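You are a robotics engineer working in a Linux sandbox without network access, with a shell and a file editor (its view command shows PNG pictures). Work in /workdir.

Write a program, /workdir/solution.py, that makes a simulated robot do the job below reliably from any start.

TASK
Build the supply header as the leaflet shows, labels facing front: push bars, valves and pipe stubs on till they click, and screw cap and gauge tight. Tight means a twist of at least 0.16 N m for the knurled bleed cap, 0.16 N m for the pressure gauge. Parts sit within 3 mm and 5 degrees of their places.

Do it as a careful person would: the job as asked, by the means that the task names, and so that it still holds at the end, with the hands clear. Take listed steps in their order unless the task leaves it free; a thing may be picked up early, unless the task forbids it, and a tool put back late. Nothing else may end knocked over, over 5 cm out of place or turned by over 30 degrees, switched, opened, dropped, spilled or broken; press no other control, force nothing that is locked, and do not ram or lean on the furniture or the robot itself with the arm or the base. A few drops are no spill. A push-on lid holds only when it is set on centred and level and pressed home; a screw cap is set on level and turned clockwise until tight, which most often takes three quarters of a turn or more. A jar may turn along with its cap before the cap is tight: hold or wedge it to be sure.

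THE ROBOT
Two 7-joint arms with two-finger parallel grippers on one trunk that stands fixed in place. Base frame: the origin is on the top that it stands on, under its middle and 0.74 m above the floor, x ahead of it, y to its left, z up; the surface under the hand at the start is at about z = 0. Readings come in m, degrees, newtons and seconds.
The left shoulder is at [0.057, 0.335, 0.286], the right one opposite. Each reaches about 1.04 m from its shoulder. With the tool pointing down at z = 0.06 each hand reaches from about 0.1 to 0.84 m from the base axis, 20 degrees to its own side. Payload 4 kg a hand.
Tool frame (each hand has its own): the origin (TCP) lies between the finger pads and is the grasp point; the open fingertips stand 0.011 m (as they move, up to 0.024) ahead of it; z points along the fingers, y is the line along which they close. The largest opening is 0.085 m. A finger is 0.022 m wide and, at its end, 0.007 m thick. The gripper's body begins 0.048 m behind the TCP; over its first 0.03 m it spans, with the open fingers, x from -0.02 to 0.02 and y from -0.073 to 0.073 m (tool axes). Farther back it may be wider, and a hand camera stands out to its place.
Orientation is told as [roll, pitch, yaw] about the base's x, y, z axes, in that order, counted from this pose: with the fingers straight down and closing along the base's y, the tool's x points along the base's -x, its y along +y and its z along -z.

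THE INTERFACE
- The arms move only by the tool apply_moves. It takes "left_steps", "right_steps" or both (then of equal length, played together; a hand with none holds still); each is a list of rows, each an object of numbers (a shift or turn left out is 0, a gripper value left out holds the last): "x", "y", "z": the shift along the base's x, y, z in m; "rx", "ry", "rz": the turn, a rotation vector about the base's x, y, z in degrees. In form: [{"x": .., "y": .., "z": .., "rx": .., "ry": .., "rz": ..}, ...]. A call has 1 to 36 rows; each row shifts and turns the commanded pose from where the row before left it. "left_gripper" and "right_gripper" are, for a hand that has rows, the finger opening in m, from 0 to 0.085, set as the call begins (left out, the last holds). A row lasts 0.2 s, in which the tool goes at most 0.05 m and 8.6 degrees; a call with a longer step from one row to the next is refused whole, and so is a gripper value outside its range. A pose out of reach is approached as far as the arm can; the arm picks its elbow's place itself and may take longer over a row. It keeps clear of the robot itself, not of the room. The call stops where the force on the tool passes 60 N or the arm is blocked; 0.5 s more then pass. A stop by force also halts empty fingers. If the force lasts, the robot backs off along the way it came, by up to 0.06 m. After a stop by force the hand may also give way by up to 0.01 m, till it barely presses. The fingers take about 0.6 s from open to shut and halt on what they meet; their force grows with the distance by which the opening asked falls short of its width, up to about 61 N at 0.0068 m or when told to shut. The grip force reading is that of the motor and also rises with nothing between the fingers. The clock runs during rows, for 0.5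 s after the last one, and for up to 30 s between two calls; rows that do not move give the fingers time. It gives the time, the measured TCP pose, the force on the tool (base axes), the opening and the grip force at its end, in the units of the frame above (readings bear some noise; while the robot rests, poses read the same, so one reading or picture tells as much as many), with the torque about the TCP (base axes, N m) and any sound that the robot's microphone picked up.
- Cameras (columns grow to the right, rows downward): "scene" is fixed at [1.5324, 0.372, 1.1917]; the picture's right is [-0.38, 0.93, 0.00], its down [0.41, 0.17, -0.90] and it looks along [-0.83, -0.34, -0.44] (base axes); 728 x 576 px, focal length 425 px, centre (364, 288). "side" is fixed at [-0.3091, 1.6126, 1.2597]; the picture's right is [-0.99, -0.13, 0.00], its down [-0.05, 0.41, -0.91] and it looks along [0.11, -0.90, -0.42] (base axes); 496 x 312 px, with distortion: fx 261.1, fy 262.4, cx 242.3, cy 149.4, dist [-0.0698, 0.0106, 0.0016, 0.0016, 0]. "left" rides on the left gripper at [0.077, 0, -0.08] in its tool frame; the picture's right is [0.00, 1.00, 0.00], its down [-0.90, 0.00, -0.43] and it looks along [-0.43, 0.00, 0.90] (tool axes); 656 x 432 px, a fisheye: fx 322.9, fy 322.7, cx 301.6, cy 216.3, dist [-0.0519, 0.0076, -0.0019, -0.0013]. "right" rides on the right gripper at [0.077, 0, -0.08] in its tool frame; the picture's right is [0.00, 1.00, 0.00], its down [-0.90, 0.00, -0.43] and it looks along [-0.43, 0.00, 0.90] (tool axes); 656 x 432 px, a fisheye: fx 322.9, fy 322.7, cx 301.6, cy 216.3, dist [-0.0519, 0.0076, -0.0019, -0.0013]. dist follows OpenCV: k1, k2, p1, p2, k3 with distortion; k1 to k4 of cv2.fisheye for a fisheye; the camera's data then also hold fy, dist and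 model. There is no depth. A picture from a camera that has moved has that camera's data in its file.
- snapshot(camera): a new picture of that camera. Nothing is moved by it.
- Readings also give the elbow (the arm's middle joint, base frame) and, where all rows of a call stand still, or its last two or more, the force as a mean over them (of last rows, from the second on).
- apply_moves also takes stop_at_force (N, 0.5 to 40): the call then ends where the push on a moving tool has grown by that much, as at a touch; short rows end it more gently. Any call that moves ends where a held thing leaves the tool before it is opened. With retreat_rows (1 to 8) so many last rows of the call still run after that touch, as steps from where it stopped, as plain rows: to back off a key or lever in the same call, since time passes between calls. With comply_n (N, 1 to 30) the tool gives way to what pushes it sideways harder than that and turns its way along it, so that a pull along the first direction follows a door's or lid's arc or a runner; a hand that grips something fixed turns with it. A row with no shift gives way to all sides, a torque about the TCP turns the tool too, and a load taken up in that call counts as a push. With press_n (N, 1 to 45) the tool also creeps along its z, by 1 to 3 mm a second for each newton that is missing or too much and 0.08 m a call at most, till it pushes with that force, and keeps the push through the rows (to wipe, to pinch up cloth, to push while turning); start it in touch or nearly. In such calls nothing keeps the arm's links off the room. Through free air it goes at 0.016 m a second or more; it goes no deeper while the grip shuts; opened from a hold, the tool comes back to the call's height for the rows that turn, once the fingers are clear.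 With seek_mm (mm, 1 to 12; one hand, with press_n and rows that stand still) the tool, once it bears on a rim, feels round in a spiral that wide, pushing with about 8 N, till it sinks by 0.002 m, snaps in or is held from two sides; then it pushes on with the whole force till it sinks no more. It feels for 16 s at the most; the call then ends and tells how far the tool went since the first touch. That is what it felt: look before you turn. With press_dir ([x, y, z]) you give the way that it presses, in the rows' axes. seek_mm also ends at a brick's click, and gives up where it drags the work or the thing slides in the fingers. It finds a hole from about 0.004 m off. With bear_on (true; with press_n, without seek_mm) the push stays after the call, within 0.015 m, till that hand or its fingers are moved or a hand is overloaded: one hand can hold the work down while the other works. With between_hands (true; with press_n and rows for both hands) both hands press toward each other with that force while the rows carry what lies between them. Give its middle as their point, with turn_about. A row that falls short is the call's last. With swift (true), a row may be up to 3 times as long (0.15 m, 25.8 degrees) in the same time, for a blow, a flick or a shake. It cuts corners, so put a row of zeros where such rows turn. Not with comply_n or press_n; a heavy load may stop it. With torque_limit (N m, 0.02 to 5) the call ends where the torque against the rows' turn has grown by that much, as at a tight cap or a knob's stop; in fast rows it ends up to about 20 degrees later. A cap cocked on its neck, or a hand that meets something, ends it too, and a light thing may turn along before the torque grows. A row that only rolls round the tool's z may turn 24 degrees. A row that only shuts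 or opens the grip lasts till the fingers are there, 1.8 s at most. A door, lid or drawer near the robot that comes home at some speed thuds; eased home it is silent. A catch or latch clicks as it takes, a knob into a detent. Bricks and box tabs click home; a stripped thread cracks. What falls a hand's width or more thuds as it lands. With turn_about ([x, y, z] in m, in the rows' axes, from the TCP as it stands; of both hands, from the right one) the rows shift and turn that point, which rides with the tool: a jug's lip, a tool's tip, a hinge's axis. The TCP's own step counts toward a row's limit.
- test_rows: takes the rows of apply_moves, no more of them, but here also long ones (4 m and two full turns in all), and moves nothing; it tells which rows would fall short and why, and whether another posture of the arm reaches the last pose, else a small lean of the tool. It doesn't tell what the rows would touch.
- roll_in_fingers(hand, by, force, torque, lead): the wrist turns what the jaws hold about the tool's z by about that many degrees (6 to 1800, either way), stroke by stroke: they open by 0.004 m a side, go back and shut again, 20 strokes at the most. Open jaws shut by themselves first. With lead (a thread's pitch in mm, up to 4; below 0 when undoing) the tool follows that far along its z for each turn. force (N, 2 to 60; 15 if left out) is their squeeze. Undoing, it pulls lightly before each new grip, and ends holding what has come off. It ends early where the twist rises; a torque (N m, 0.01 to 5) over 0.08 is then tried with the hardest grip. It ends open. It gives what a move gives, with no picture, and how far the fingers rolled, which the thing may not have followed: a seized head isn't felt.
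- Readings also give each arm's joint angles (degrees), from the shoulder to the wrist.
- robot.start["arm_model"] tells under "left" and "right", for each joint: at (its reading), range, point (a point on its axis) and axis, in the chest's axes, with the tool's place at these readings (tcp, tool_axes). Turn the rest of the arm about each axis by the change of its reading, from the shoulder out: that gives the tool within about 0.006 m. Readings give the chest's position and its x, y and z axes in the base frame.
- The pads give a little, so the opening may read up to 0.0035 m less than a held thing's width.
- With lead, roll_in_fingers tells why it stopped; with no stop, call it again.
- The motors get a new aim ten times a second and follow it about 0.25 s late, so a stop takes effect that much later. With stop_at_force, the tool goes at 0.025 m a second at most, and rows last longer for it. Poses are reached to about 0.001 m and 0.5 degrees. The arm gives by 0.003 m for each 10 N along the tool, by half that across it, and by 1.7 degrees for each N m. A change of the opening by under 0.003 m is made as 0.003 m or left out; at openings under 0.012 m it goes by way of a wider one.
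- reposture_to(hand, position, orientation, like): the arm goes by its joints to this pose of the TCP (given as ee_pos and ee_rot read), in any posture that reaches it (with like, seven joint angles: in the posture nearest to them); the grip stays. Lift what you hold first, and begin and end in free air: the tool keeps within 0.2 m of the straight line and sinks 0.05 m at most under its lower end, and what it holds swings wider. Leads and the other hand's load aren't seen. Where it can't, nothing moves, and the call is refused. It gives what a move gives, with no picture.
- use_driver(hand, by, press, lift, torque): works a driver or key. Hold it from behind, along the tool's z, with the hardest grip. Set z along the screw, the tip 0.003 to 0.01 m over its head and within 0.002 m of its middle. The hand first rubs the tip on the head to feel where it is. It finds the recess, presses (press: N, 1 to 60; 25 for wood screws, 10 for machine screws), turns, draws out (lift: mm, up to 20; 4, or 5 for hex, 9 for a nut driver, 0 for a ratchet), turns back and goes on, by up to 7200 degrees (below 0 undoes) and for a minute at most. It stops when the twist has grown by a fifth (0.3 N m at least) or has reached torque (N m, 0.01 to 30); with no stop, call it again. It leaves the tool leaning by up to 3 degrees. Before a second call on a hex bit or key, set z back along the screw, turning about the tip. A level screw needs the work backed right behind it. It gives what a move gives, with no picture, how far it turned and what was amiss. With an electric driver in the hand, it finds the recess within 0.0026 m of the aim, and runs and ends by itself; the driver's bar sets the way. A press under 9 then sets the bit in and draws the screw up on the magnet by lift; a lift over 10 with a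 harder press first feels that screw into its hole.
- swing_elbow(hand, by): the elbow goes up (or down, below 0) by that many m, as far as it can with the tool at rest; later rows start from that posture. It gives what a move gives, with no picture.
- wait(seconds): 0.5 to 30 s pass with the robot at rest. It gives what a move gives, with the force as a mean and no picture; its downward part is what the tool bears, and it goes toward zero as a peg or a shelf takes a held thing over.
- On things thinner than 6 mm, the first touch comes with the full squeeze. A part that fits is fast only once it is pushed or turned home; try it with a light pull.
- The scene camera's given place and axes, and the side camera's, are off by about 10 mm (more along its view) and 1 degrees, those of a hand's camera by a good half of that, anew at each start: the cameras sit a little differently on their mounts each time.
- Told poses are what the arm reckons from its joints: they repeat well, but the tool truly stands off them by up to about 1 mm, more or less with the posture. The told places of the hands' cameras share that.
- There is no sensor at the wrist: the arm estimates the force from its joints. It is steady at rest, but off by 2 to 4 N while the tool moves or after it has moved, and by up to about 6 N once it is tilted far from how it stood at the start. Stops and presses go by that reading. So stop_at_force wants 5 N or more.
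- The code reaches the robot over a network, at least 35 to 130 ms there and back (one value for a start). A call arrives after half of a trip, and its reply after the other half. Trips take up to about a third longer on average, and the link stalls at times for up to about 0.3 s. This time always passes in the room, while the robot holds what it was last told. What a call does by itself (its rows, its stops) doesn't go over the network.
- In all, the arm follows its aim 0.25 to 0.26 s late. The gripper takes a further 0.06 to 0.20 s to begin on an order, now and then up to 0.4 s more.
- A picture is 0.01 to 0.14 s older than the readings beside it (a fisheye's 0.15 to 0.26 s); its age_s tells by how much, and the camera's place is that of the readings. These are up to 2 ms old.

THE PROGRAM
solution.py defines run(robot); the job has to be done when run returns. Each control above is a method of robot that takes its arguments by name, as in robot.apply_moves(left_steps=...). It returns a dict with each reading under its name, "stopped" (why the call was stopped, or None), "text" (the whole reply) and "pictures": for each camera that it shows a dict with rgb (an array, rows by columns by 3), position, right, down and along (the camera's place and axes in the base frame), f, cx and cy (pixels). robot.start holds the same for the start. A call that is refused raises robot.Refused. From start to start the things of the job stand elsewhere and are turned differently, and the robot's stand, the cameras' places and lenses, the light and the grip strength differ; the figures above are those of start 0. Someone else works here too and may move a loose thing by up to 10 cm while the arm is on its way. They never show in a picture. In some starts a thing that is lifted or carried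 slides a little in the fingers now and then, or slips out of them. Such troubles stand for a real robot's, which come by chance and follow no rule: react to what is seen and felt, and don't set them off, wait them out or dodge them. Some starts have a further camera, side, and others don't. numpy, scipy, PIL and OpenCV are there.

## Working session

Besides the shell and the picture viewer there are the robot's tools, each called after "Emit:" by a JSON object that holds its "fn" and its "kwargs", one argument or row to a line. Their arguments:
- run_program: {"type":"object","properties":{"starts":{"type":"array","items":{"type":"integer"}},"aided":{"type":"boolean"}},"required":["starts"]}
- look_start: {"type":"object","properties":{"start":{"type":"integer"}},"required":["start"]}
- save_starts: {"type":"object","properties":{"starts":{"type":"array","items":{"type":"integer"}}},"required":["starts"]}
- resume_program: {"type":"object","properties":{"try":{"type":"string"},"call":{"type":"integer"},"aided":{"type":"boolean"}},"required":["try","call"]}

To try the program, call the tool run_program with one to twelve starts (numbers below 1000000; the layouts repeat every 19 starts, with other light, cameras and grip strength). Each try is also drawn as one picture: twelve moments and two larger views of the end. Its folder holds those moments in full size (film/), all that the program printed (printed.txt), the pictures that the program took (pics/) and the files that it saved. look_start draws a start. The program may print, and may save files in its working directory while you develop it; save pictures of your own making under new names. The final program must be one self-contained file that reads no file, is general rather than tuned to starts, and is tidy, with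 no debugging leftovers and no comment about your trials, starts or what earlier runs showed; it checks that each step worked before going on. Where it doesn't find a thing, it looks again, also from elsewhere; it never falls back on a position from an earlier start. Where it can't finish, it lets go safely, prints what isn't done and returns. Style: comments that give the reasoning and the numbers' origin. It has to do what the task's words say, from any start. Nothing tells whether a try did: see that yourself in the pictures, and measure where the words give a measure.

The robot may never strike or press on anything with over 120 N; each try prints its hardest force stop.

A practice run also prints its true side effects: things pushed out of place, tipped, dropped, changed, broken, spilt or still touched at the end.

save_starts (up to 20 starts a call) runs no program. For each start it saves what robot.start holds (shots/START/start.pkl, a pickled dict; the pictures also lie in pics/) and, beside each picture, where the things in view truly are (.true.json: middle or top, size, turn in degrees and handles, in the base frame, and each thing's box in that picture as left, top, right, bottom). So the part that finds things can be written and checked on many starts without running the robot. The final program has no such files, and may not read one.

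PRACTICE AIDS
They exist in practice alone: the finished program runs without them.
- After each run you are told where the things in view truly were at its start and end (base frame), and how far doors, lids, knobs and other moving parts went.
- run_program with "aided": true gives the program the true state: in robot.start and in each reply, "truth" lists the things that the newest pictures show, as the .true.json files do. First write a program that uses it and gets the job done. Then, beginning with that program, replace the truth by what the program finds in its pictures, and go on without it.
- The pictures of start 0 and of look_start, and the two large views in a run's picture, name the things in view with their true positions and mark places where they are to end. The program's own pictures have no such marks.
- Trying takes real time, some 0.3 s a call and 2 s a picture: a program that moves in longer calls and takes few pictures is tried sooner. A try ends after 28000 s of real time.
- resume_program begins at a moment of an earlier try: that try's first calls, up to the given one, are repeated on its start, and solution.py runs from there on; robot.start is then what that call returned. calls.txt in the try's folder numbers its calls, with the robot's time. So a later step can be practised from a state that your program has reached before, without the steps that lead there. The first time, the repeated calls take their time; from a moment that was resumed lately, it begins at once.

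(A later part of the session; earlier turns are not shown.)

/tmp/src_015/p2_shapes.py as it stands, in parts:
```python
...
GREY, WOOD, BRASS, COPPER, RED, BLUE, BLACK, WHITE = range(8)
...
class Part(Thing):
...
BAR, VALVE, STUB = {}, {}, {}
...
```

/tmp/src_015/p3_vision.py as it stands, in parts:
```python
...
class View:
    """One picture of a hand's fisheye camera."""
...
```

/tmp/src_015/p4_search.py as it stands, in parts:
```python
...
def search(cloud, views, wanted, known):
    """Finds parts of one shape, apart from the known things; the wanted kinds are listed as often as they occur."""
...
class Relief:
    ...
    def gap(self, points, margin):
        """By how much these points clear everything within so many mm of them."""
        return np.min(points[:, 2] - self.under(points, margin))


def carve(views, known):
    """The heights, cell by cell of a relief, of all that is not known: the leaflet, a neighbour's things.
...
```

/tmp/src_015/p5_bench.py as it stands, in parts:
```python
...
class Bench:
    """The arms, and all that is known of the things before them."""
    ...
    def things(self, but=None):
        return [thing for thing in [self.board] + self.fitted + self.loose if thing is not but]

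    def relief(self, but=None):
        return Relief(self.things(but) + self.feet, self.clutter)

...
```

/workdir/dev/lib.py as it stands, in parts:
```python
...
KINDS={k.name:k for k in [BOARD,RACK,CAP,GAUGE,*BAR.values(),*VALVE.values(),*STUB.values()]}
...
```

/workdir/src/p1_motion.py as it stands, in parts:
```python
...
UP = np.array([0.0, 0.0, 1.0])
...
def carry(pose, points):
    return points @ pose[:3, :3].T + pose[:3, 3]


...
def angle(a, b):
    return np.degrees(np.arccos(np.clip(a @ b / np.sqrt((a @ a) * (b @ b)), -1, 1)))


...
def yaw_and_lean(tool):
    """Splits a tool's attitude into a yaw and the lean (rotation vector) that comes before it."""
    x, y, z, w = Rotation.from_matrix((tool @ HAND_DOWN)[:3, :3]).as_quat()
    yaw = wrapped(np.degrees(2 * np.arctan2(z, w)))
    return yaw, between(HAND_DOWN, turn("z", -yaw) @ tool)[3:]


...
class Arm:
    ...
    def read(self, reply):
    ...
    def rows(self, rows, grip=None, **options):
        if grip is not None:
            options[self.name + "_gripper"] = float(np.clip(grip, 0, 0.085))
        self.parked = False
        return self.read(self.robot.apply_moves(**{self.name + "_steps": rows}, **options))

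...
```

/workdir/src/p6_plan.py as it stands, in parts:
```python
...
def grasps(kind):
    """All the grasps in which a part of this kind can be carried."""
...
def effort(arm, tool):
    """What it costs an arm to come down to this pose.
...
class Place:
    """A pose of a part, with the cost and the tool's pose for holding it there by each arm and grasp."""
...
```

```bash
cd /workdir
grep -v -E "^ *[0-9.]+     [a-z]" runs/016_start133/log.txt | awk '$1>565' | cut -c1-190 | head -70
```

```text
 567.1   hand col 0.96 loose 0.74 (0.0 0.6 -0.4|-0.0 -0.1 1.0) true(-1.8 0.9 0.5|yaw -1.0 tilt 0/0)
 567.1   header 0.88 (0.3 0.1 0.1|-0.0 -0.0 0.1)
 569.4   above (-0.1 0.3 22.2|-0.2 0.1 0.1) true(-1.7 0.7 -0.1|yaw -1.0 tilt 1/0)
 570.9   touch (0.4 -0.2 9.4|-0.3 -0.1 -0.0) [ 0.3  0.3 -6.2]
 573.1   press 32 True (0.7 -0.1 -0.6|-0.3 0.3 -0.0) [-1.73 -0.74 20.03]
 577.4   header 0.88 (-0.2 -0.2 -0.0|-0.0 -0.0 -0.0)
 577.4   inspect 0.92 3.2 true(-0.7 -0.0 0.2|yaw 1.0 tilt 1/0)
 577.4   yaw 0.4 true(-0.7 -0.0 0.2|yaw 1.0 tilt 1/0)
 577.4 blue valve left cost 6.0 from [0.142, 0.509, 0.027] lean 15/15 yaw 14/30 w 27 tip 33 seat
 582.2   locate 0.86 0.91 (0.5 0.6 0.0|-0.0 0.0 0.1) true(-1.4 -0.4 -0.0|yaw -0.4 tilt 0/0)
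 586.4   grip (0.2 -0.5 0.1|0.1 -0.3 -0.1) -1.2
 591.1   hand col 0.95 loose 0.77 (0.1 -0.2 0.8|0.0 0.2 0.2) true(-1.3 -0.2 -0.2|yaw 0.1 tilt 0/0)
 591.1   header 0.84 (0.1 0.1 -0.6|0.0 0.0 -0.0)
 593.5   above (0.0 -0.1 22.0|-0.3 0.3 -0.0) true(-1.7 -0.8 -0.1|yaw 0.1 tilt 1/1)
 594.9   touch (0.0 -0.0 12.5|-0.4 0.6 -0.0) [-1.   0.7 -1.5]
 597.0   press 32 True (1.1 1.2 -1.7|-0.2 0.4 -0.1) [-2.42  0.4  17.34]
 601.6   header 0.89 (-0.0 0.2 0.3|0.0 0.0 -0.0)
 601.6   inspect 0.89 5.4 true(-0.8 -0.3 0.7|yaw 4.1 tilt 2/0)
 601.6 TROUBLE the blue valve is not down on its seat
 679.1   perched? blue valve 0.9 0.88
 679.1 survey 6 [('blue valve', [0.131, 0.562, 0.012])]
 679.1 blue valve right cost 4.5 from [0.22, 0.328, 0.083] lean 14/15 yaw 34/30 w 27 tip 22 seat
 715.5 TROUBLE right arm: no way to [0.224 0.328 0.18 ]
 773.2   perched? blue valve 0.85 0.9
 773.2 survey 6 [('blue valve', [0.131, 0.562, 0.012])]
 773.2 blue valve right cost 6.2 from [0.22, 0.328, 0.083] lean 14/15 yaw -146/-150 w 27 tip 22 seat
 809.1   locate 0.74 0.87 (-0.0 -0.8 -0.0|0.0 -0.0 0.8) true(-1.3 1.1 0.2|yaw -0.3 tilt 2/1)
 813.8   grip (0.2 0.5 1.0|0.3 0.4 -0.4) -1.2
 817.9   press 32 False (0.4 0.3 -0.4|-0.4 0.6 4.3) [-6.49 -9.12 24.09]
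 820.1   press 40 False (0.7 0.7 -1.5|-0.3 0.5 4.5) [ -7.25 -14.12  38.57]
 831.7   TOP False (-0.8 0.1 -0.3|0.4 0.4 0.2) [ -5.03 -13.22  36.94]
 833.9   header 0.78 (0.0 -1.2 0.7|0.0 -0.0 0.0)
 833.9   inspect 0.83 -0.1 true(-0.9 1.0 -1.0|yaw 4.0 tilt 1/0)
 833.9   yaw 1.4 true(-0.9 1.0 -1.0|yaw 4.0 tilt 1/0)
 833.9 blue valve left cost 21.8 from [0.131, 0.562, 0.012] lean 15/15 yaw -165/120 w 36 tip 27 to [0.47, -0.02, 0.01] up 0
 861.6   locate 0.9 0.92 (0.0 -0.2 -0.2|-0.0 -0.0 -0.5) true(-0.5 0.0 0.3|yaw 0.0 tilt 91/90)
 866.0   grip (0.5 0.4 1.0|0.0 0.0 0.0) 0.7
 875.3   hand col 0.88 loose 0.72 (-0.2 -0.0 -0.7|-0.1 1.6 0.0) true(-0.5 0.2 -0.4|yaw 0.0 tilt 91/90)
 877.5   down (-0.0 -0.1 -0.4|0.2 0.1 -0.2) [-3.8  3.3  4.5]
 880.6 blue valve left cost 13.7 from [0.45, -0.001, 0.012] lean 45/45 yaw -60/82 w 36 tip 29 to [0.39, 0.0, 0.0] up 1
 899.0   locate 0.84 0.92 (0.4 1.0 0.1|-0.0 -0.0 -0.2) true(-0.5 0.1 0.0|yaw 0.0 tilt 91/90)
 904.4   grip (0.6 1.2 -0.1|-0.2 -0.3 -0.0) 0.3
 909.6 TROUBLE left arm: stopped in row 19 (left hand): the held thing left the tool; the commanded pose is now the measured one
 987.6   perched? blue valve 0.09 0.28
 987.6 survey 4 []
 987.6 TROUBLE no blue valve is to be seen
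1080.1   perched? blue valve 0.11 0.39
1080.1 survey 5 [('blue valve', [0.405, 0.002, 0.012])]
1080.1 blue valve left cost 15.1 from [0.405, 0.002, 0.012] lean 45/45 yaw 2/82 w 36 tip 29 to [0.39, 0.0, 0.0] up 1
1115.6   locate 0.26 0.78 (9.4 1.3 0.2|0.0 0.0 -2.6) true(-13.6 3.4 5.9|yaw 0.0 tilt 90/90)
1115.6 TROUBLE the blue valve is no longer where it was
1199.7   perched? blue valve 0.13 0.27
1199.7 survey 5 [('blue valve', [0.404, 0.003, 0.012])]
1199.7 blue valve right cost 18.2 from [0.404, 0.003, 0.012] lean 45/45 yaw 7/142 w 36 tip 29 to [0.45, -0.0, 0.0] up 1
1235.6   locate 0.28 0.78 (8.2 1.8 0.2|0.0 0.0 -2.4) true(-10.5 2.6 6.0|yaw 0.0 tilt 90/90)
1235.6 TROUBLE the blue valve is no longer where it was
1304.4   perched? blue valve 0.1 0.4
1304.4 survey 5 [('blue valve', [0.406, 0.002, 0.012])]
1304.4 blue valve left cost 15.0 from [0.406, 0.002, 0.012] lean 45/45 yaw 2/82 w 36 tip 29 to [0.39, 0.0, 0.0] up 1
1340.0   locate 0.26 0.79 (8.6 1.4 0.2|0.0 0.0 -1.9) true(-12.9 3.6 5.9|yaw 0.0 tilt 90/90)
1340.0 TROUBLE the blue valve is no longer where it was
1357.0 real 4676
```

```bash
cd /workdir; grep -v -E "^ *[0-9.]+     [a-z]" runs/016_start136/log.txt | awk '$1>570 && $1<1045' | cut -c1-190; grep -n -B12 -A8 "out of reach" runs/016_start136/trace.txt | cut -c1-420 | head -40
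```

```text
 586.5   SEEK (-0.5 1.9 -0.1|-0.9 -0.2 -1.4) [ 0.52 -0.95  6.27]
 589.4   press 32 True (0.1 2.8 -1.2|-0.1 0.2 0.1) [-0.31 -9.24 29.32]
 594.0   header 0.84 (-0.3 0.1 -0.4|-0.0 0.0 0.1)
 594.0   inspect 0.87 -4.2 true(0.2 1.6 -0.1|yaw 0.0 tilt 2/0)
 594.0   yaw -2.7 true(0.5 0.7 -0.1|yaw -3.0 tilt 2/0)
 601.6   TWISTED
 605.4   header 0.83 (-0.1 -0.1 -0.1|-0.0 0.0 0.0)
 605.4   inspect 0.91 -4.5 true(-0.8 1.7 0.0|yaw 0.0 tilt 1/0)
 605.4   yaw -2.5 true(-0.4 0.8 0.0|yaw -3.0 tilt 1/0)
 613.3   TWISTED
 617.1   header 0.83 (0.1 -0.0 -0.1|-0.0 0.0 -0.0)
 617.1   inspect 0.9 -4.0 true(-0.8 0.7 0.1|yaw 0.0 tilt 1/0)
 617.1   yaw -2.3 true(-0.5 0.8 0.1|yaw -3.0 tilt 1/0)
 617.1 blue valve left cost 5.5 from [0.166, 0.61, 0.027] lean 15/15 yaw -27/-15 w 27 tip 33 seat
 623.1   locate 0.89 0.92 (0.4 -0.2 0.0|0.0 0.0 0.3) true(-0.3 0.3 -0.0|yaw -0.7 tilt 0/0)
 627.6   grip (0.3 -0.2 -0.1|0.1 -0.3 -0.3) -1.8
 640.2 TROUBLE left arm: a pose was out of reach
 738.5   perched? blue valve 0.09 0.26
 738.5 survey 7 [('blue valve', [0.213, 0.532, 0.012]), ('blue valve', [0.244, 0.237, 0.03])]
 738.5 blue valve left cost 9.4 from [0.122, 0.479, 0.027] lean 30/30 yaw -159/-165 w 27 tip 34 seat
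 773.9   locate 0.92 0.94 (0.5 -0.4 -0.1|0.0 -0.0 -0.9) true(-0.3 0.0 0.1|yaw 1.1 tilt 0/0)
 778.5   grip (-0.6 1.3 0.5|-0.0 -0.1 -0.2) -1.5
 784.5   hand col 0.93 loose 0.86 (-0.5 0.5 -0.3|-0.1 0.0 0.9) true(-0.6 0.3 -0.0|yaw -0.0 tilt 1/0)
 784.5   header 0.66 (0.5 -0.6 0.3|0.1 0.0 -0.0)
 786.8   above (0.4 -0.2 22.5|-0.0 0.0 0.1) true(-0.3 0.6 -0.0|yaw -0.0 tilt 1/0)
 788.2   touch (-0.1 0.8 10.2|0.1 -0.1 0.0) [ 0.8  0.6 -8.7]
 790.4   press 32 True (0.3 0.6 -0.8|-0.0 0.5 0.1) [ 1.28 -0.61 18.7 ]
 794.6   header 0.76 (-0.0 -0.1 -0.1|-0.0 -0.0 0.0)
 794.6   inspect 0.93 0.1 true(0.1 0.5 -0.4|yaw 0.0 tilt 0/0)
 794.6   yaw -2.8 true(0.1 0.5 -0.4|yaw 0.0 tilt 0/0)
 803.1   TWISTED
 807.1   header 0.8 (0.1 0.2 -0.4|0.0 -0.0 -0.0)
 807.1   inspect 0.95 0.6 true(0.1 0.2 -0.0|yaw 2.1 tilt 1/0)
 807.1   yaw 0.6 true(0.1 0.2 -0.0|yaw 2.1 tilt 1/0)
 807.1 blue valve left cost 15.4 from [0.213, 0.532, 0.012] lean 30/60 yaw -73/-128 w 36 tip 28 to [0.43, 0.16, 0.0] up 1
 842.1   locate 0.89 0.94 (0.1 0.7 0.0|-0.0 -0.0 0.1) true(0.2 -1.2 0.1|yaw 0.0 tilt 91/90)
 846.9   grip (-0.2 0.8 -0.6|0.3 0.1 -0.2) 0.4
 855.2   hand col 0.90 loose 0.79 (-0.5 0.7 -0.7|0.1 -1.0 0.1) true(0.8 -0.8 -0.7|yaw 1.9 tilt 1/0)
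 857.4   down (0.1 -0.5 0.5|0.3 -0.1 0.2) [0.6 0.2 2.6]
 860.8 blue valve right cost 2.2 from [0.43, 0.16, 0.027] lean 0/0 yaw -90/-30 w 27 tip 17 seat
 876.5   locate 0.88 0.93 (-0.3 -1.1 -0.1|0.0 0.0 1.8) true(0.4 0.5 0.1|yaw 0.2 tilt 0/0)
 882.1   grip (0.4 0.8 0.0|-0.1 -0.1 0.2) -0.1
 884.6 TROUBLE right arm: stopped in row 4 (right hand): the held thing left the tool; the commanded pose is now the measured one
 944.1   perched? blue valve 0.1 0.3
 944.1 survey 6 [('blue valve', [0.367, 0.108, 0.012]), ('blue valve', [0.246, 0.236, 0.03])]
 944.1 blue valve right cost 14.9 from [0.367, 0.108, 0.012] lean 30/60 yaw -20/-158 w 36 tip 28 to [0.45, 0.1, 0.0] up 1
 990.9   locate 0.9 0.92 (-0.4 0.7 0.0|-0.0 -0.0 -0.1) true(1.2 -1.1 0.1|yaw 0.0 tilt 91/90)
 995.4   grip (0.3 -0.3 -0.4|0.3 -0.2 0.0) 0.4
1004.8   hand col 0.91 loose 0.64 (-0.4 0.6 -1.1|-0.2 0.2 -0.3) true(0.8 -0.4 -1.5|yaw -2.1 tilt 1/0)
1007.5   down (0.4 0.3 1.8|-0.1 -0.0 0.1) [-0.3 -4.   5. ]
1010.3 blue valve right cost 1.7 from [0.45, 0.1, 0.027] lean 0/0 yaw -120/-30 w 27 tip 17 seat
1016.1   locate 0.93 0.95 (0.0 -0.4 -0.0|0.0 -0.0 -3.3) true(0.7 0.7 0.0|yaw 1.3 tilt 0/0)
1021.2   grip (0.4 -0.5 2.1|0.2 -0.0 -0.1) -1.0
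1027.8   hand col 0.97 loose 0.76 (0.2 0.2 0.7|-0.0 -0.2 -0.2) true(-0.7 -0.0 -0.4|yaw 1.1 tilt 0/0)
1027.8   header 0.73 (-0.7 0.6 0.3|-0.0 0.0 0.0)
1030.2   above (-0.2 0.4 22.0|-0.2 -0.1 -0.0) true(-0.1 0.2 -0.3|yaw 1.1 tilt 0/0)
1031.5   touch (0.3 0.5 17.1|-0.2 -0.2 -0.0) [ 0.5 -0.5  2.4]
1034.9   SEEK (0.5 -0.5 5.3|-0.1 -0.6 -0.0) [ 1.83 -2.65  6.61]
1037.8   press 32 True (0.7 -0.5 0.2|-0.1 -0.2 0.1) [ -0.64 -10.82  23.12]
1042.0   header 0.77 (-0.2 -0.3 0.0|-0.0 0.0 -0.0)
1042.0   inspect 0.95 0.1 true(0.9 -0.1 -0.3|yaw 0.1 tilt 0/0)
1042.0   yaw 0.4 true(0.9 -0.1 -0.3|yaw 0.1 tilt 0/0)
1042.0 TROUBLE no blue valve can be got to its seat
297-297 617.1 wait seconds=0.5 ->  
298-298 617.1 snapshot camera=left ->  
299-299 617.1 test_rows lx15[-81.0, -113.7, -118.6, 9.9, 11.2, 42.7] ->  every row is in reach
300-300 622.0 apply_moves lx11[-133.9, 223.4, -93.9, 10.0, 11.1, 31.0] left_gripper=0.039 -> p[172.5, 607.5, 135.9] r[-0.1, 15.2, -26.6] F[0.9, -0.7, -0.6] T[-0.07, 0.25, -0.12] w0.0392 left joints allow a turn about the tool's z of: [360.0, -170.0]
301-301 623.1 wait seconds=0.5 ->  
302-302 623.1 snapshot camera=left ->  
303-303 624.1 apply_moves lx2[0.9, -0.1, -39.9, -0.0, -0.1, 0.3] -> p[173.6, 608.3, 96.6] r[-0.2, 15.2, -26.1] F[2.2, 1.6, 0.5] T[-0.37, 0.36, -0.01] w0.0392 left joints allow a turn about the tool's z of: [350.0, -160.0]
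304-304 626.5 apply_moves lx9[0.3, -1.1, -40.2, 0.1, -0.3, -0.3] stop_at_force=10 -> p[174.2, 607.0, 56.4] r[0.2, 14.9, -26.5] F[0.0, 0.5, -0.4] T[-0.2, 0.03, -0.03] w0.0392 left joints allow a turn about the tool's z of: [350.0, -150.0]
305-305 627.6 apply_moves lx1[0.0, 0.0, 0.0, 0.0, 0.0, 0.0] left_gripper=0.0 -> p[174.2, 607.0, 56.3] r[0.2, 14.8, -26.6] F[-0.44, 0.68, -0.85] T[-0.24, -0.01, -0.02] w0.0252 left joints allow a turn about the tool's z of: [350.0, -150.0]
306-306 628.6 apply_moves lx2[0.0, 0.0, 30.0, 0.0, 0.0, 0.0] -> p[173.7, 606.1, 86.5] r[0.2, 14.8, -26.6] F[0.2, 0.2, -3.0] T[-0.09, 0.1, -0.18] w0.0252 left joints allow a turn about the tool's z of: [350.0, -160.0]
307-307 628.6 test_rows lx25[53.0, -336.1, 25.0, 0.0, -0.0, -348.7] ->  every row is in reach
308-308 636.6 apply_moves lx36[96.1, -260.4, 150.2, 0.0, -0.0, -253.6] -> p[270.1, 346.3, 236.6] r[0.4, 14.9, 79.6] F[0.0, 0.6, -2.1] T[-0.22, 0.07, -0.01] w0.0252 left joints allow a turn about the tool's z of: [30.0, -360.0]
309:309 640.2 apply_moves lx14[-43.0, -75.7, -81.2, -0.0, 0.0, -95.1] -> p[231.9, 276.8, 235.8] r[0.8, 14.9, -3.0] F[0.3, -0.2, -3.8] T[-0.12, 0.1, -0.12] w0.0252 left hand out of reach, approached as far as the arm can: row 11 (row 11: joint 1, 7 at its end (1 is at the shoulder); short by 0.002 m and 4.0 degrees) | left joints allow a turn about the tool's z of: [0.0, -350.0]
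310-310 641.3 wait seconds=0.5 ->  
311-311 642.6 apply_moves lx3[0.0, 0.0, 30.0, 0.0, 0.0, 0.0] -> p[230.6, 276.8, 266.2] r[1.3, 14.9, -2.8] F[1.4, 1.7, -2.1] T[-0.45, 0.2, -0.12] w0.0252 left joints allow a turn about the tool's z of: [0.0, -350.0]
312:312 643.9 apply_moves lx5[79.1, -10.9, 113.8, -2.0, -14.8, 0.0] -> p[250.2, 273.1, 294.9] r[1.2, 11.2, -2.8] F[0.3, 1.3, -1.5] T[-0.33, 0.07, -0.15] w0.0252 left hand out of reach, approached as far as the arm can: row 3 (row 3: joint 1, 7 at its end (1 is at the shoulder); short by 0.036 m and 4.0 degrees) | left joints allow a turn about the tool's z of: [0.0, -360.0]
313-313 reposture_to hand=left position=[0.244, 0.57, 0.38] orientation=[0.0, 0.0, -26.626] like=[-56.055, -1.448, -3.099, 94.554, -0.107, 86.864, -100.439] REFUSED it found no way there; nothing moved
314-314 reposture_to hand=left position=[0.244, 0.57, 0.38] orientation=[0.0, 0.0, -26.626] like=[-39.385, -1.935, 12.942, 94.963, 0.399, 86.894, -101.1] REFUSED it found no way there; nothing moved
315-315 reposture_to hand=left position=[0.244, 0.57, 0.38] orientation=[0.0, 0.0, -26.626] like=[0.12, -4.34, 49.381, 95.876, 3.266, 86.919, -104.365] REFUSED it found no way there; nothing moved
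316-316 651.6 apply_moves lx34[0.0, 0.0, -170.0, 0.0, 0.0, 0.0] stop_at_force=7 -> p[249.7, 273.4, 124.1] r[1.2, 11.2, -2.9] F[1.4, 1.3, -2.1] T[-0.38, 0.25, -0.02] w0.0252 left joints allow a turn about the tool's z of: [110.0, -340.0]
317-317 652.6 apply_moves lx1[0.0, 0.0, 0.0, 0.0, 0.0, 0.0] left_gripper=0.037 -> p[249.7, 273.4, 124.1] r[1.2, 11.2, -2.9] F[1.21, 1.18, -1.27] T[-0.39, 0.19, -0.01] w0.0375 left joints allow a turn about the tool's z of: [110.0, -340.0]
318-318 653.9 apply_moves lx4[0.0, 0.0, 60.0, 0.0, 0.0, 0.0] -> p[249.8, 273.3, 184.0] r[1.2, 11.1, -2.8] F[0.4, 1.4, -1.5] T[-0.39, 0.01, -0.05] w0.0375 left joints allow a turn about the tool's z of: [110.0, -340.0]
319-319 656.8 apply_moves lx5[59.2, -9.4, 196.0, -1.7, -11.0, 0.0] left_gripper=0.085 -> p[308.4, 262.5, 380.5] r[0.3, 0.0, -2.5] F[0.0, 1.6, 0.4] T[-0.33, -0.11, -0.16] w0.0848 left joints allow a turn about the tool's z of: [0.0, -360.0]
320-320 673.1 reposture_to hand=left position=[0.349, 0.746, 0.38] orientation=[0.0, 0.0, 9.839] like=[-53.223, 27.215, 4.178, 57.375, -1.932, 95.424, -133.109] -> p[348.7, 745.8, 379.9] r[0.1, 0.2, 9.6] F[0.3, 0.3, 0.5] T[-0.23, 0.04, -0.1] w0.0848 
```

```bash
cd /workdir; cat >> dev/lib.py <<'E'
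def loadat(folder,tag=None,k=-1,rec=None):
    "bench as noted at a tagged snapshot"
    rec=rec or pickle.load(open(folder+'/rec.pkl','rb'))
    class Rb: start=rec[0]['start']
    files=sorted(f for f in glob.glob(folder+'/pics/*.png') if '/000_' not in f); es=[e for e in rec[1:] if 'pic' in e]
    out=[]
    for e,f in zip(es,files):
        if 'tag' in e and (tag is None or e['tag']==tag): out.append((e,f))
    def make(e,f):
        B=Bench(Rb); T=[Part(KINDS[n],p) for n,p in e['things']]; B.board=T[0]; B.fitted=T[1:1+e['nfitted']]; B.loose=T[1+e['nfitted']:]
        for a in B.arms: a.mount=e['mount'][a.name]; a.grey=e['grey'][a.name]; a.read(e['reply'])
        a=B.arms[e['hand']=='left']; v=View(dict(e['pic'],rgb=cv2.imread(f)[...,::-1]),a); v.truth=e['truth']; v.n=e['n']; v.file=f
        return B,v,T[e['index']],e
    return (make(*x) for x in out) if k is None else make(*out[k])
def viewsof(folder,lo,hi,B):
    rec=pickle.load(open(folder+'/rec.pkl','rb')); V=[]
    files=sorted(f for f in glob.glob(folder+'/pics/*.png') if '/000_' not in f); es=[e for e in rec[1:] if 'pic' in e]
    for e,f in zip(es,files):
        if lo<=e['reply']['time']<=hi:
            a=B.arms[e['hand']=='left']; a.read(e['reply']); v=View(dict(e['pic'],rgb=cv2.imread(f)[...,::-1]),a); v.truth=e['truth']; v.n=e['n']; V.append(v)
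    return V
def heightmap(R,y,name,marks=(),w=.42):
    H=R.maps[0]; i0,j0=np.int32((np.array([0,y-w])-R.CORNER)/R.CELL); i1,j1=np.int32((np.array([.62,y+w])-R.CORNER)/R.CELL)
    im=cv2.applyColorMap(np.uint8(np.clip(np.sqrt(H[i0:i1,j0:j1]/.28),0,1)*255),cv2.COLORMAP_JET)[::-1,::-1]; im=cv2.resize(im,None,fx=2,fy=2,interpolation=0)
    for p in marks: cv2.circle(im,(int((y+w-p[1])/.001),int((.62-p[0])/.001)),1,(255,255,255),-1)
    if name: cv2.imwrite(name,im)
    return im
E
cat > /tmp/t20.py <<'E'
exec(open('/workdir/dev/lib.py').read())
f='runs/016_start148'
B,v,p,e=loadat(f,'inspect'); B.loose.remove(p); B.fitted.append(p)
V=viewsof(f,600,685,B); B.clutter=carve(V,B.things())
part=[q for q in B.loose if q.kind is VALVE[RED]][0]; print(part.pose.round(3))
R=B.relief(but=part); heightmap(R,.1,'/tmp/a.png',part.corners)
pl=Place(part.kind,part.pose,B.arms,R); print(np.isfinite(pl.costs).sum(1))
for g,G in enumerate(grasps(part.kind)):
    t=part.pose@G.pose
    if abs(t[2,1])<.1 and t[2,2]<-.45: print(round(angle(t[:3,2],-UP)),round(yaw_and_lean(t)[0]),[round(effort(a,t),1) for a in B.arms],round(R.gap(carry(t,G.hand.skin),2)*1e3,1),round(R.gap(carry(t,G.hand.skin),0)*1e3,1))
E
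python3 /tmp/t20.py
```

```text
[[ 0.421  0.17  -0.891  0.336]
 [ 0.826  0.334  0.454  0.211]
 [ 0.375 -0.927  0.     0.013]
 [ 0.     0.     0.     1.   ]]
[0 0]
60 153 [np.float64(1.2), inf] -181.9 -181.2
45 153 [np.float64(0.9), inf] -99.4 -93.2
30 153 [np.float64(0.6), inf] -14.8 -14.1
15 153 [np.float64(0.4), inf] -14.6 -13.9
0 153 [np.float64(0.3), np.float64(0.4)] -14.5 -13.9
15 153 [np.float64(0.3), np.float64(0.0)] -14.6 -13.9
30 153 [np.float64(0.4), np.float64(0.0)] -17.1 -14.1
45 153 [np.float64(0.6), np.float64(0.0)] -22.9 -15.4
60 -27 [np.float64(1.1), inf] -184.1 -183.4
45 -27 [np.float64(0.8), inf] -101.2 -100.6
30 -27 [np.float64(0.6), inf] -14.8 -14.1
15 -27 [np.float64(0.4), inf] -14.6 -13.9
0 -27 [np.float64(0.3), np.float64(0.8)] -14.5 -13.9
15 -27 [np.float64(0.3), np.float64(0.4)] -14.6 -13.9
30 -27 [np.float64(0.4), np.float64(0.4)] -17.1 -14.1
45 -27 [np.float64(0.6), np.float64(0.4)] -22.9 -15.4
```

View /tmp/a.png

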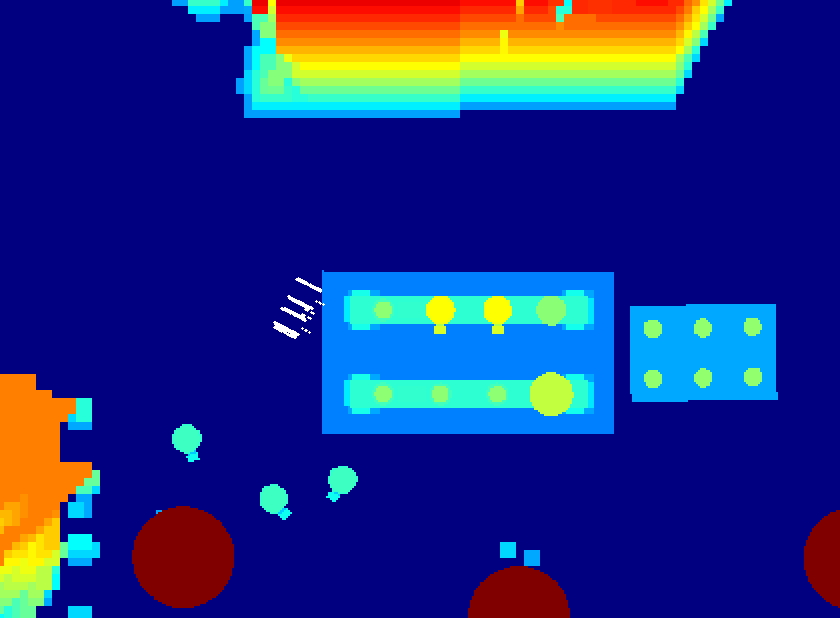

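```bash
cd /workdir; cat > /tmp/st.py <<'E'
import re,sys,glob,numpy as np
run=sys.argv[1]; rows=[]
for f in sorted(glob.glob(f'/workdir/runs/{run}_*/log.txt')):
    cur=None
    for l in open(f):
        t=float(l.split()[0]); s=l[7:].rstrip()
        m=re.match(r'(\w+ ?\w*) (left|right) cost',s)
        if m: cur=dict(start=f.split('start')[1][:-8],t=t,kind=m[1].split()[-1],arm=m[2],desc=s,lines=[]); rows.append(cur)
        elif cur is not None and not s.startswith('    '): cur['lines'].append(s.strip())
def nums(s): return np.array([float(x) for x in re.findall(r'-?\d+\.?\d*',s)])
def get(r,k): return [l for l in r['lines'] if l.startswith(k)]
E
cat > /tmp/s1.py <<'E'
exec(open('/tmp/st.py').read())
E={}
for r in rows:
    for l in get(r,'hand'):
        n=nums(l)
        if len(n)<14: continue
        e=n[8:11]; E.setdefault(r['kind'],[]).append(np.r_[n[:8],e,n[11],n[12]-n[13]])
        if np.abs(e).max()>2.2 or abs(n[11])>3 or abs(n[12]-n[13])>2: print(r['start'],r['t'],r['kind'],re.search('lean.*tip \d+',r['desc'])[0],l,'|',[x[:60] for x in r['lines'] if x.startswith(('SEEK','TROU'))])
for k,v in E.items(): v=np.array(v); print(k,len(v),'\n med',np.median(v,0).round(2),'\n std',v.std(0).round(2))
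E
python3 /tmp/s1.py 016 2>/dev/null
```

```text
141 673.2 valve lean 15/15 yaw 27/30 w 27 tip 33 hand col 0.95 loose 0.60 (-0.3 0.5 0.1|-0.1 0.1 -0.5) true(-0.6 -1.0 0.2|yaw 6.8 tilt 0/0) | []
143 990.9 valve lean 15/15 yaw -118/-150 w 27 tip 22 hand col 0.93 loose 0.61 (-0.2 0.5 -1.2|0.1 0.7 -0.3) true(-0.2 -1.4 0.3|yaw 9.1 tilt 0/0) | []
146 454.9 cap lean 0/0 yaw 150/30 w 28 tip 2 hand col 0.95 loose 0.57 (0.1 0.1 -0.6|0.0 2.9 0.0) true(0.6 -0.0 0.3|yaw 0.0 tilt 10/1) | []
147 611.7 valve lean 45/45 yaw -51/-158 w 36 tip 29 hand col 0.91 loose 0.56 (-0.1 0.6 0.5|0.1 -0.4 1.4) true(0.4 0.4 0.9|yaw 4.2 tilt 1/0) | []
150 680.7 valve lean 0/0 yaw -135/-15 w 27 tip 17 hand col 0.93 loose 0.67 (0.3 -0.1 0.3|-0.1 -0.1 -0.3) true(-2.3 0.4 -0.2|yaw 0.2 tilt 0/0) | []
150 869.8 valve lean 45/45 yaw 147/112 w 36 tip 29 hand col 0.92 loose 0.69 (-0.7 0.6 0.1|0.2 -3.0 1.5) true(-0.0 -0.4 -1.7|yaw 3.1 tilt 2/0) | []
151 414.3 valve lean 0/0 yaw -44/-30 w 27 tip 17 hand col 0.91 loose 0.45 (0.0 0.6 0.1|0.1 0.5 0.5) true(-0.1 0.2 -0.2|yaw -5.0 tilt 0/0) | []
151 743.1 stub lean 10/10 yaw 73/-165 w 17 tip 38 hand col 0.93 loose 0.69 (-0.2 0.2 2.1|-0.2 -1.4 0.3) true(-0.4 0.3 -2.5|yaw 0.0 tilt 0/0) | []
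bar 26 
 med [ 0.82  0.71 -0.2   0.5   0.    0.1   0.05  0.   -0.3   0.1  -0.05  0.
  0.  ] 
 std [0.03 0.04 0.42 0.46 0.32 0.1  0.52 0.11 0.46 0.64 0.41 0.18 0.  ]
gauge 12 
 med [ 0.4   0.72  0.    0.35 -0.05  0.    0.4   0.    0.05 -0.05  0.15  0.
  0.  ] 
 std [0.11 0.07 0.08 0.28 0.68 0.04 1.3  0.   0.68 0.55 0.27 0.   0.43]
cap 13 
 med [ 0.97  0.71  0.1   0.2  -0.3   0.    0.9   0.   -0.1   0.2   0.2   0.
  0.  ] 
 std [0.01 0.11 0.09 0.23 0.52 0.   1.74 0.04 0.69 0.49 0.35 0.   2.38]
valve 83 
 med [ 0.93  0.72  0.    0.5   0.    0.1   0.2   0.3  -0.3  -0.1  -0.1   0.
  0.  ] 
 std [0.03 0.08 0.3  0.38 0.57 0.13 0.94 0.65 0.69 0.54 0.48 1.79 0.56]
stub 61 
 med [ 0.95  0.63  0.1   0.2   0.3   0.    0.    0.   -0.2   0.1   0.1   0.
  0.  ] 
 std [0.02 0.1  0.37 0.3  0.96 0.17 1.92 0.38 0.51 0.71 0.69 0.   0.41]
```

```bash
cd /workdir; cat > /tmp/s2.py <<'E'
exec(open('/tmp/st.py').read())
for a in sys.argv[2:]:
    s,t=a.split(':')
    r=min((r for r in rows if r['start']==s),key=lambda r:abs(r['t']-float(t)))
    print(s,r['t'],r['desc']); print('\n'.join('   '+l[:150] for l in r['lines'] if not l.startswith('header')))
E
python3 /tmp/s2.py 016 141:673 143:990 151:414 151:743 146:350 146:454; cat > /tmp/s3.py <<'E'
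exec(open('/tmp/st.py').read())
E={}
for r in rows:
    for l in get(r,'locate'):
        n=nums(l)
        if len(n)>=14: E.setdefault(r['kind']+('L' if n[12]>30 else ''),[]).append(np.r_[n[:4],n[7],n[8:12]])
for k,v in E.items(): v=np.array(v); print(k,len(v),'min',v[:,:2].min(0),' mad',(1.48*np.median(np.abs(v[:,2:]),0)).round(2),' max',np.abs(v[:,2:]).max(0))
E
python3 /tmp/s3.py 016
```

```text
141 673.2 blue valve left cost 6.9 from [0.249, 0.408, 0.027] lean 15/15 yaw 27/30 w 27 tip 33 seat
   locate 0.92 0.87 (0.4 0.6 -0.0|-0.0 0.0 0.7) true(-0.4 -0.2 0.0|yaw 0.3 tilt 0/0)
   grip (-0.0 -0.2 0.7|-0.1 0.2 0.0) -1.1
   hand col 0.95 loose 0.60 (-0.3 0.5 0.1|-0.1 0.1 -0.5) true(-0.6 -1.0 0.2|yaw 6.8 tilt 0/0)
   above (-0.6 -0.6 21.2|0.0 -0.1 0.1) true(-0.4 0.2 0.3|yaw 6.9 tilt 0/0)
   touch (-0.1 -0.2 10.5|-0.1 -0.1 0.1) [ 1.3 -0.4 -5.3]
   press 32 True (0.1 -0.4 0.8|0.1 -0.1 -0.1) [-1.18  1.58 20.17]
   inspect 0.91 2.1 true(0.3 -1.3 0.3|yaw 11.0 tilt 1/0)
   yaw 10.8 true(0.3 -1.3 0.3|yaw 11.0 tilt 1/0)
   TWISTED
   inspect 0.92 1.9 true(0.2 -0.2 0.4|yaw -0.0 tilt 1/0)
   yaw -0.8 true(0.2 -0.2 0.4|yaw -0.0 tilt 1/0)
143 990.9 blue valve right cost 4.8 from [0.203, 0.393, 0.027] lean 15/15 yaw -118/-150 w 27 tip 22 seat
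   locate 0.88 0.92 (0.1 -0.3 0.0|0.0 0.0 -0.4) true(-0.2 1.0 -0.0|yaw 0.4 tilt 0/0)
   grip (0.2 -0.4 0.9|0.1 0.0 0.1) -1.0
   hand col 0.93 loose 0.61 (-0.2 0.5 -1.2|0.1 0.7 -0.3) true(-0.2 -1.4 0.3|yaw 9.1 tilt 0/0)
   above (-0.1 -0.3 21.9|-0.2 -0.3 -0.1) true(-0.4 -0.7 0.1|yaw 9.1 tilt 1/0)
   touch (0.5 0.9 9.1|-0.2 -0.3 -0.1) [ 3.6  2.8 -6.4]
   press 32 True (1.1 1.2 0.1|0.1 -0.3 -0.4) [ 0.53 -6.54 19.3 ]
   inspect 0.94 0.6 true(0.8 -0.3 -0.0|yaw 9.0 tilt 0/0)
   yaw 8.8 true(0.8 -0.3 -0.0|yaw 9.0 tilt 0/0)
   TWISTED
   inspect 0.92 0.8 true(0.7 1.0 -0.1|yaw 1.0 tilt 0/0)
   yaw 0.6 true(0.7 1.0 -0.1|yaw 1.0 tilt 0/0)
151 414.3 red valve left cost 2.1 from [0.312, 0.634, 0.027] lean 0/0 yaw -44/-30 w 27 tip 17 seat
   locate 0.89 0.93 (0.2 -0.2 0.0|0.0 0.0 -0.6) true(-0.4 -1.9 -0.0|yaw 0.1 tilt 0/0)
   grip (0.2 0.9 1.9|0.3 -0.1 -0.0) -1.4
   hand col 0.91 loose 0.45 (0.0 0.6 0.1|0.1 0.5 0.5) true(-0.1 0.2 -0.2|yaw -5.0 tilt 0/0)
   above (0.1 -0.3 23.0|0.3 -0.0 -0.0) true(-0.1 0.2 -0.5|yaw -5.0 tilt 1/0)
   touch (-0.2 -0.7 12.4|0.1 0.1 -0.0) [-1.1 -2.8 -1.6]
   press 32 True (0.0 -0.7 0.2|-0.2 -0.0 -0.0) [-4.49 -2.92 20.48]
   inspect 0.92 0.4 true(-0.0 -0.9 -0.4|yaw -5.0 tilt 0/0)
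   yaw -5.7 true(-0.0 -0.9 -0.4|yaw -5.0 tilt 0/0)
   TWISTED
   inspect 0.93 0.2 true(-0.1 -1.0 -0.4|yaw -0.0 tilt 0/0)
   yaw -0.1 true(-0.1 -1.0 -0.4|yaw -0.0 tilt 0/0)
151 743.1 blue stub left cost 1.3 from [0.145, 0.1, 0.04] lean 10/10 yaw 73/-165 w 17 tip 38 seat
   locate 0.86 0.91 (-1.2 -1.3 0.0|-0.0 -0.0 0.0) true(1.2 -0.1 0.6|yaw 0.0 tilt 0/0)
   grip (0.2 -0.3 -0.5|0.0 0.1 0.1) -0.3
   hand col 0.93 loose 0.69 (-0.2 0.2 2.1|-0.2 -1.4 0.3) true(-0.4 0.3 -2.5|yaw 0.0 tilt 0/0)
   above (-0.2 0.0 22.2|0.2 0.2 0.2) true(0.2 0.4 -2.0|yaw 0.0 tilt 0/0)
   touch (-0.1 -0.3 2.8|0.2 0.3 0.1) [ 0.3 -2.1  1. ]
   press 32 True (0.1 -0.4 1.5|-0.2 0.3 0.1) [-3.33 -3.45 28.46]
   inspect 0.87 -1.0 true(-0.0 -0.6 -0.5|yaw 0.0 tilt 0/0)
   yaw 4.1 true(-0.8 -0.7 -0.5|yaw 5.0 tilt 0/0)
   TWISTED
   inspect 0.86 -0.6 true(-1.2 0.2 -0.6|yaw 0.0 tilt 1/0)
   yaw -0.4 true(-0.9 -0.9 -0.6|yaw 4.0 tilt 1/0)
146 273.7 bleed cap right cost 0.9 from [0.294, 0.097, 0.009] lean 0/0 yaw -115/-45 w 28 tip 2 seat
   locate 0.88 0.94 (0.9 -0.1 -0.0|-0.0 0.0 0.0) true(-0.4 -0.3 0.2|yaw 0.0 tilt 0/0)
   grip (0.7 -0.4 -0.3|0.1 -0.4 0.4) -0.7
   hand col 0.97 loose 0.75 (-0.0 0.4 0.3|0.0 -0.7 0.0) true(-0.2 -0.2 0.6|yaw 0.0 tilt 0/0)
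   above (0.2 -0.0 12.2|0.4 0.1 0.5) true(0.3 -0.4 0.0|yaw 0.0 tilt 0/1)
   touch (-0.4 -0.3 5.8|0.3 0.1 0.5) [1.6 0.3 0. ]
   roll 82.7 ['fingers rolled: 970.0', 'strokes: 6']
   roll 82.5 ['fingers rolled: 99.0', 'strokes: 3', 'stopped: the twist at the wrist rose to the torque asked for']
   inspect 0.5 -1.7 true(0.6 -0.2 0.9|yaw 0.0 tilt 0/0)
   TROUBLE the bleed cap is not down on its seat
   perched? bleed cap 0.74 0.93
   survey 14 [('blue valve', [0.209, 0.563, 0.012])]
146 454.9 bleed cap left cost 2.7 from [0.307, 0.217, 0.064] lean 0/0 yaw 150/30 w 28 tip 2 seat
   locate 0.72 0.95 (-1.7 0.1 0.0|-0.0 0.0 0.0) true(1.9 -0.1 0.8|yaw 0.0 tilt 0/0)
   grip (0.3 0.8 0.0|0.2 -0.2 0.1) -0.2
   roll 87.3 ['fingers rolled: -970.0', 'strokes: 6']
   hand col 0.95 loose 0.57 (0.1 0.1 -0.6|0.0 2.9 0.0) true(0.6 -0.0 0.3|yaw 0.0 tilt 10/1)
   above (0.5 0.1 12.7|0.3 0.5 -0.3) true(0.9 0.9 -0.7|yaw 0.0 tilt 3/1)
   touch (-0.3 -1.5 7.3|-0.2 0.6 -0.5) [-3.3 -1.8  0.5]
   roll 85.1 ['fingers rolled: 941.0', 'strokes: 7', 'stopped: the twist at the wrist rose to the torque asked for']
   inspect 0.96 1.4 true(1.5 0.0 1.5|yaw 0.0 tilt 0/0)
bar 27 min [0.  0.2]  mad [0.59 0.59 0.   0.74 0.74 0.3  0.3 ]  max [ 3.1  2.1  0.7 47.1 80.2  0.4  1. ]
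gauge 13 min [0.72 0.56]  mad [0.3  0.3  0.   0.59 0.89 0.89 0.  ]  max [0.8 1.  0.  1.3 1.4 0.7 0. ]
cap 13 min [0.72 0.62]  mad [0.44 0.3  0.   0.74 0.74 0.3  0.  ]  max [1.7 1.4 0.  1.9 1.3 0.8 0. ]
valve 71 min [0.74 0.87]  mad [0.59 0.44 0.89 0.74 0.89 0.   0.59]  max [1.9 2.1 5.  1.7 1.9 0.2 2. ]
stub 61 min [0.55 0.56]  mad [0.89 0.74 0.   0.89 0.74 0.89 0.  ]  max [1.5 1.5 0.  1.9 1.5 0.7 0. ]
valveL 21 min [0.26 0.78]  mad [0.59 1.04 0.74 0.74 1.18 0.15 0.  ]  max [ 9.4  1.8  2.6 13.6  3.6  6.   0. ]
barL 6 min [0.73 0.78]  mad [0.67 0.59 0.15 1.33 1.04 0.   0.  ]  max [1.1 2.2 0.3 1.1 1.8 0.2 0. ]
stubL 1 min [0.85 0.9 ]  mad [0.59 0.74 0.74 0.59 0.   0.44 0.  ]  max [0.4 0.5 0.5 0.4 0.  0.3 0. ]
```

```bash
cd /workdir; cat > /tmp/s4.py <<'E'
exec(open('/tmp/st.py').read())
from itertools import groupby
V=[];S=[]
for s,g in groupby(rows,lambda r:r['start']):
    o=[]
    for r in g:
        y=get(r,'yaw')
        if y:
            n=[nums(l) for l in y]; lean=re.search(r'lean \d+/(\d+)',r['desc'])[1]
            (V if r['kind']=='valve' else S).extend(x[0]-x[4] for x in n)
            o.append(r['kind'][0]+r['arm'][0].upper()+lean+('*' if get(r,'SEEK') else '')+':'+'>'.join('%.0f(%.0f)'%(x[4],x[0]) for x in n))
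    print(s,' '.join(o))
print(np.std(V),np.abs(V).max(),np.std(S),np.abs(S).max())
E
python3 /tmp/s4.py 016
```

```text
133 vL0:1(1) vL0:-1(-1) vL0:0(-0) sL0:1(2) sL10:-1(-1) sL20:0(-1) vL15:1(0) vR15:4(1)
135 vL0*:1(1) vL0:-0(-0) vL0:1(0) sL0*:1(1) sL10*:-3(-2) sL10*:1(0) vL15:11(11)>-0(1) vL15:-1(0) vL15:1(2) sL10:-0(1) sL20:-1(0) sL20*:1(1)
136 vL0:0(-0) vL0:1(-0) vL0:-2(-3)>0(-1) sL0:0(0) sL0:1(2) sL0*:-3(-3)>-3(-2)>-3(-2) vL30:0(-3)>2(1) vR0*:0(0)
140 vL0:1(-0) vL0:-1(-2) vL0:-0(0) sL0:1(2) sL0:-1(1) sL0:-0(-0) vL15:-11(-11)>-0(-1) vR0:-0(-0) vL15:-1(-1) sR10:0(-0) sR10:0(2) sL10:-1(-1)
141 vL0:-1(-1) vL0:-0(0) vL0:-2(-2) sL0:-1(-0) sL0:-0(1) sL0:-2(-1) vL15:11(11)>-0(-1) vL15:-0(-0) vR15:1(1) sL0:-0(0) sL0:0(1) sL10:1(4)>1(2)
143 vL0:0(-0) vL0:1(-0) vL0:0(-0) sL0:0(1) sL0:1(1) sL0:0(0) vR0:0(1) vR15:9(9)>1(1) vR15:1(2) sL0:0(0) sL0:1(1) sL10:1(2)
145 vL0:-1(-2) vL0:-0(0) vL0:-1(-1) sL0*:-1(1) sL0:-0(2) sL0:-1(-2) vL15:-1(-2) vL15:-0(0) vL15:-0(2) sR0:-1(-1) sR10*:0(3)>-0(2)>-1(2) sL10:-0(1)
146 vL0:-0(0) vL0:1(0) vL0:1(-1) sL0:-0(1) sL10:1(1) sL10:1(0) vL15:1(1) vL15:5(6)>5(5)>4(4) vL15:-1(-1) sR10:1(2) sR10:4(5)>4(4)>3(4) sL10:-1(-1)
147 vL0:1(1) vL0:1(0) vL0:-0(-0) sL20*:-0(-1) sL20:1(-0) sL0:1(-0) vL15:1(1) vL15:-1(-1) vL15:-0(0) sR10:1(2) sR20:-1(-1) sL30:0(-1)
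148 vL0:0(-1) vL15:0(0)
150 vL0:-0(-0) vL0:-0(-0) vL0:-0(-1) sL0:-0(0) sL0:-0(1) sL0:-0(-1) vL15:1(1) vL30*:-2(-2) vL15:-0(1) sR10:1(1) sR10:-2(-2) sL10:0(0)
151 vL0:-5(-6)>-0(-0) vL0:-1(-1) vL0:-2(-2) sL0*:-0(-0) sL10:-1(-2) sL10*:-2(-3)>-2(-2) vL15:5(5)>5(5)>5(4) vL15:-0(-0) vL15:0(-0) sL10:5(4)>4(-0) sL10:0(-0) sL10:0(-0)
0.7630707331796872 2.8 1.1295109565870531 4.4
```

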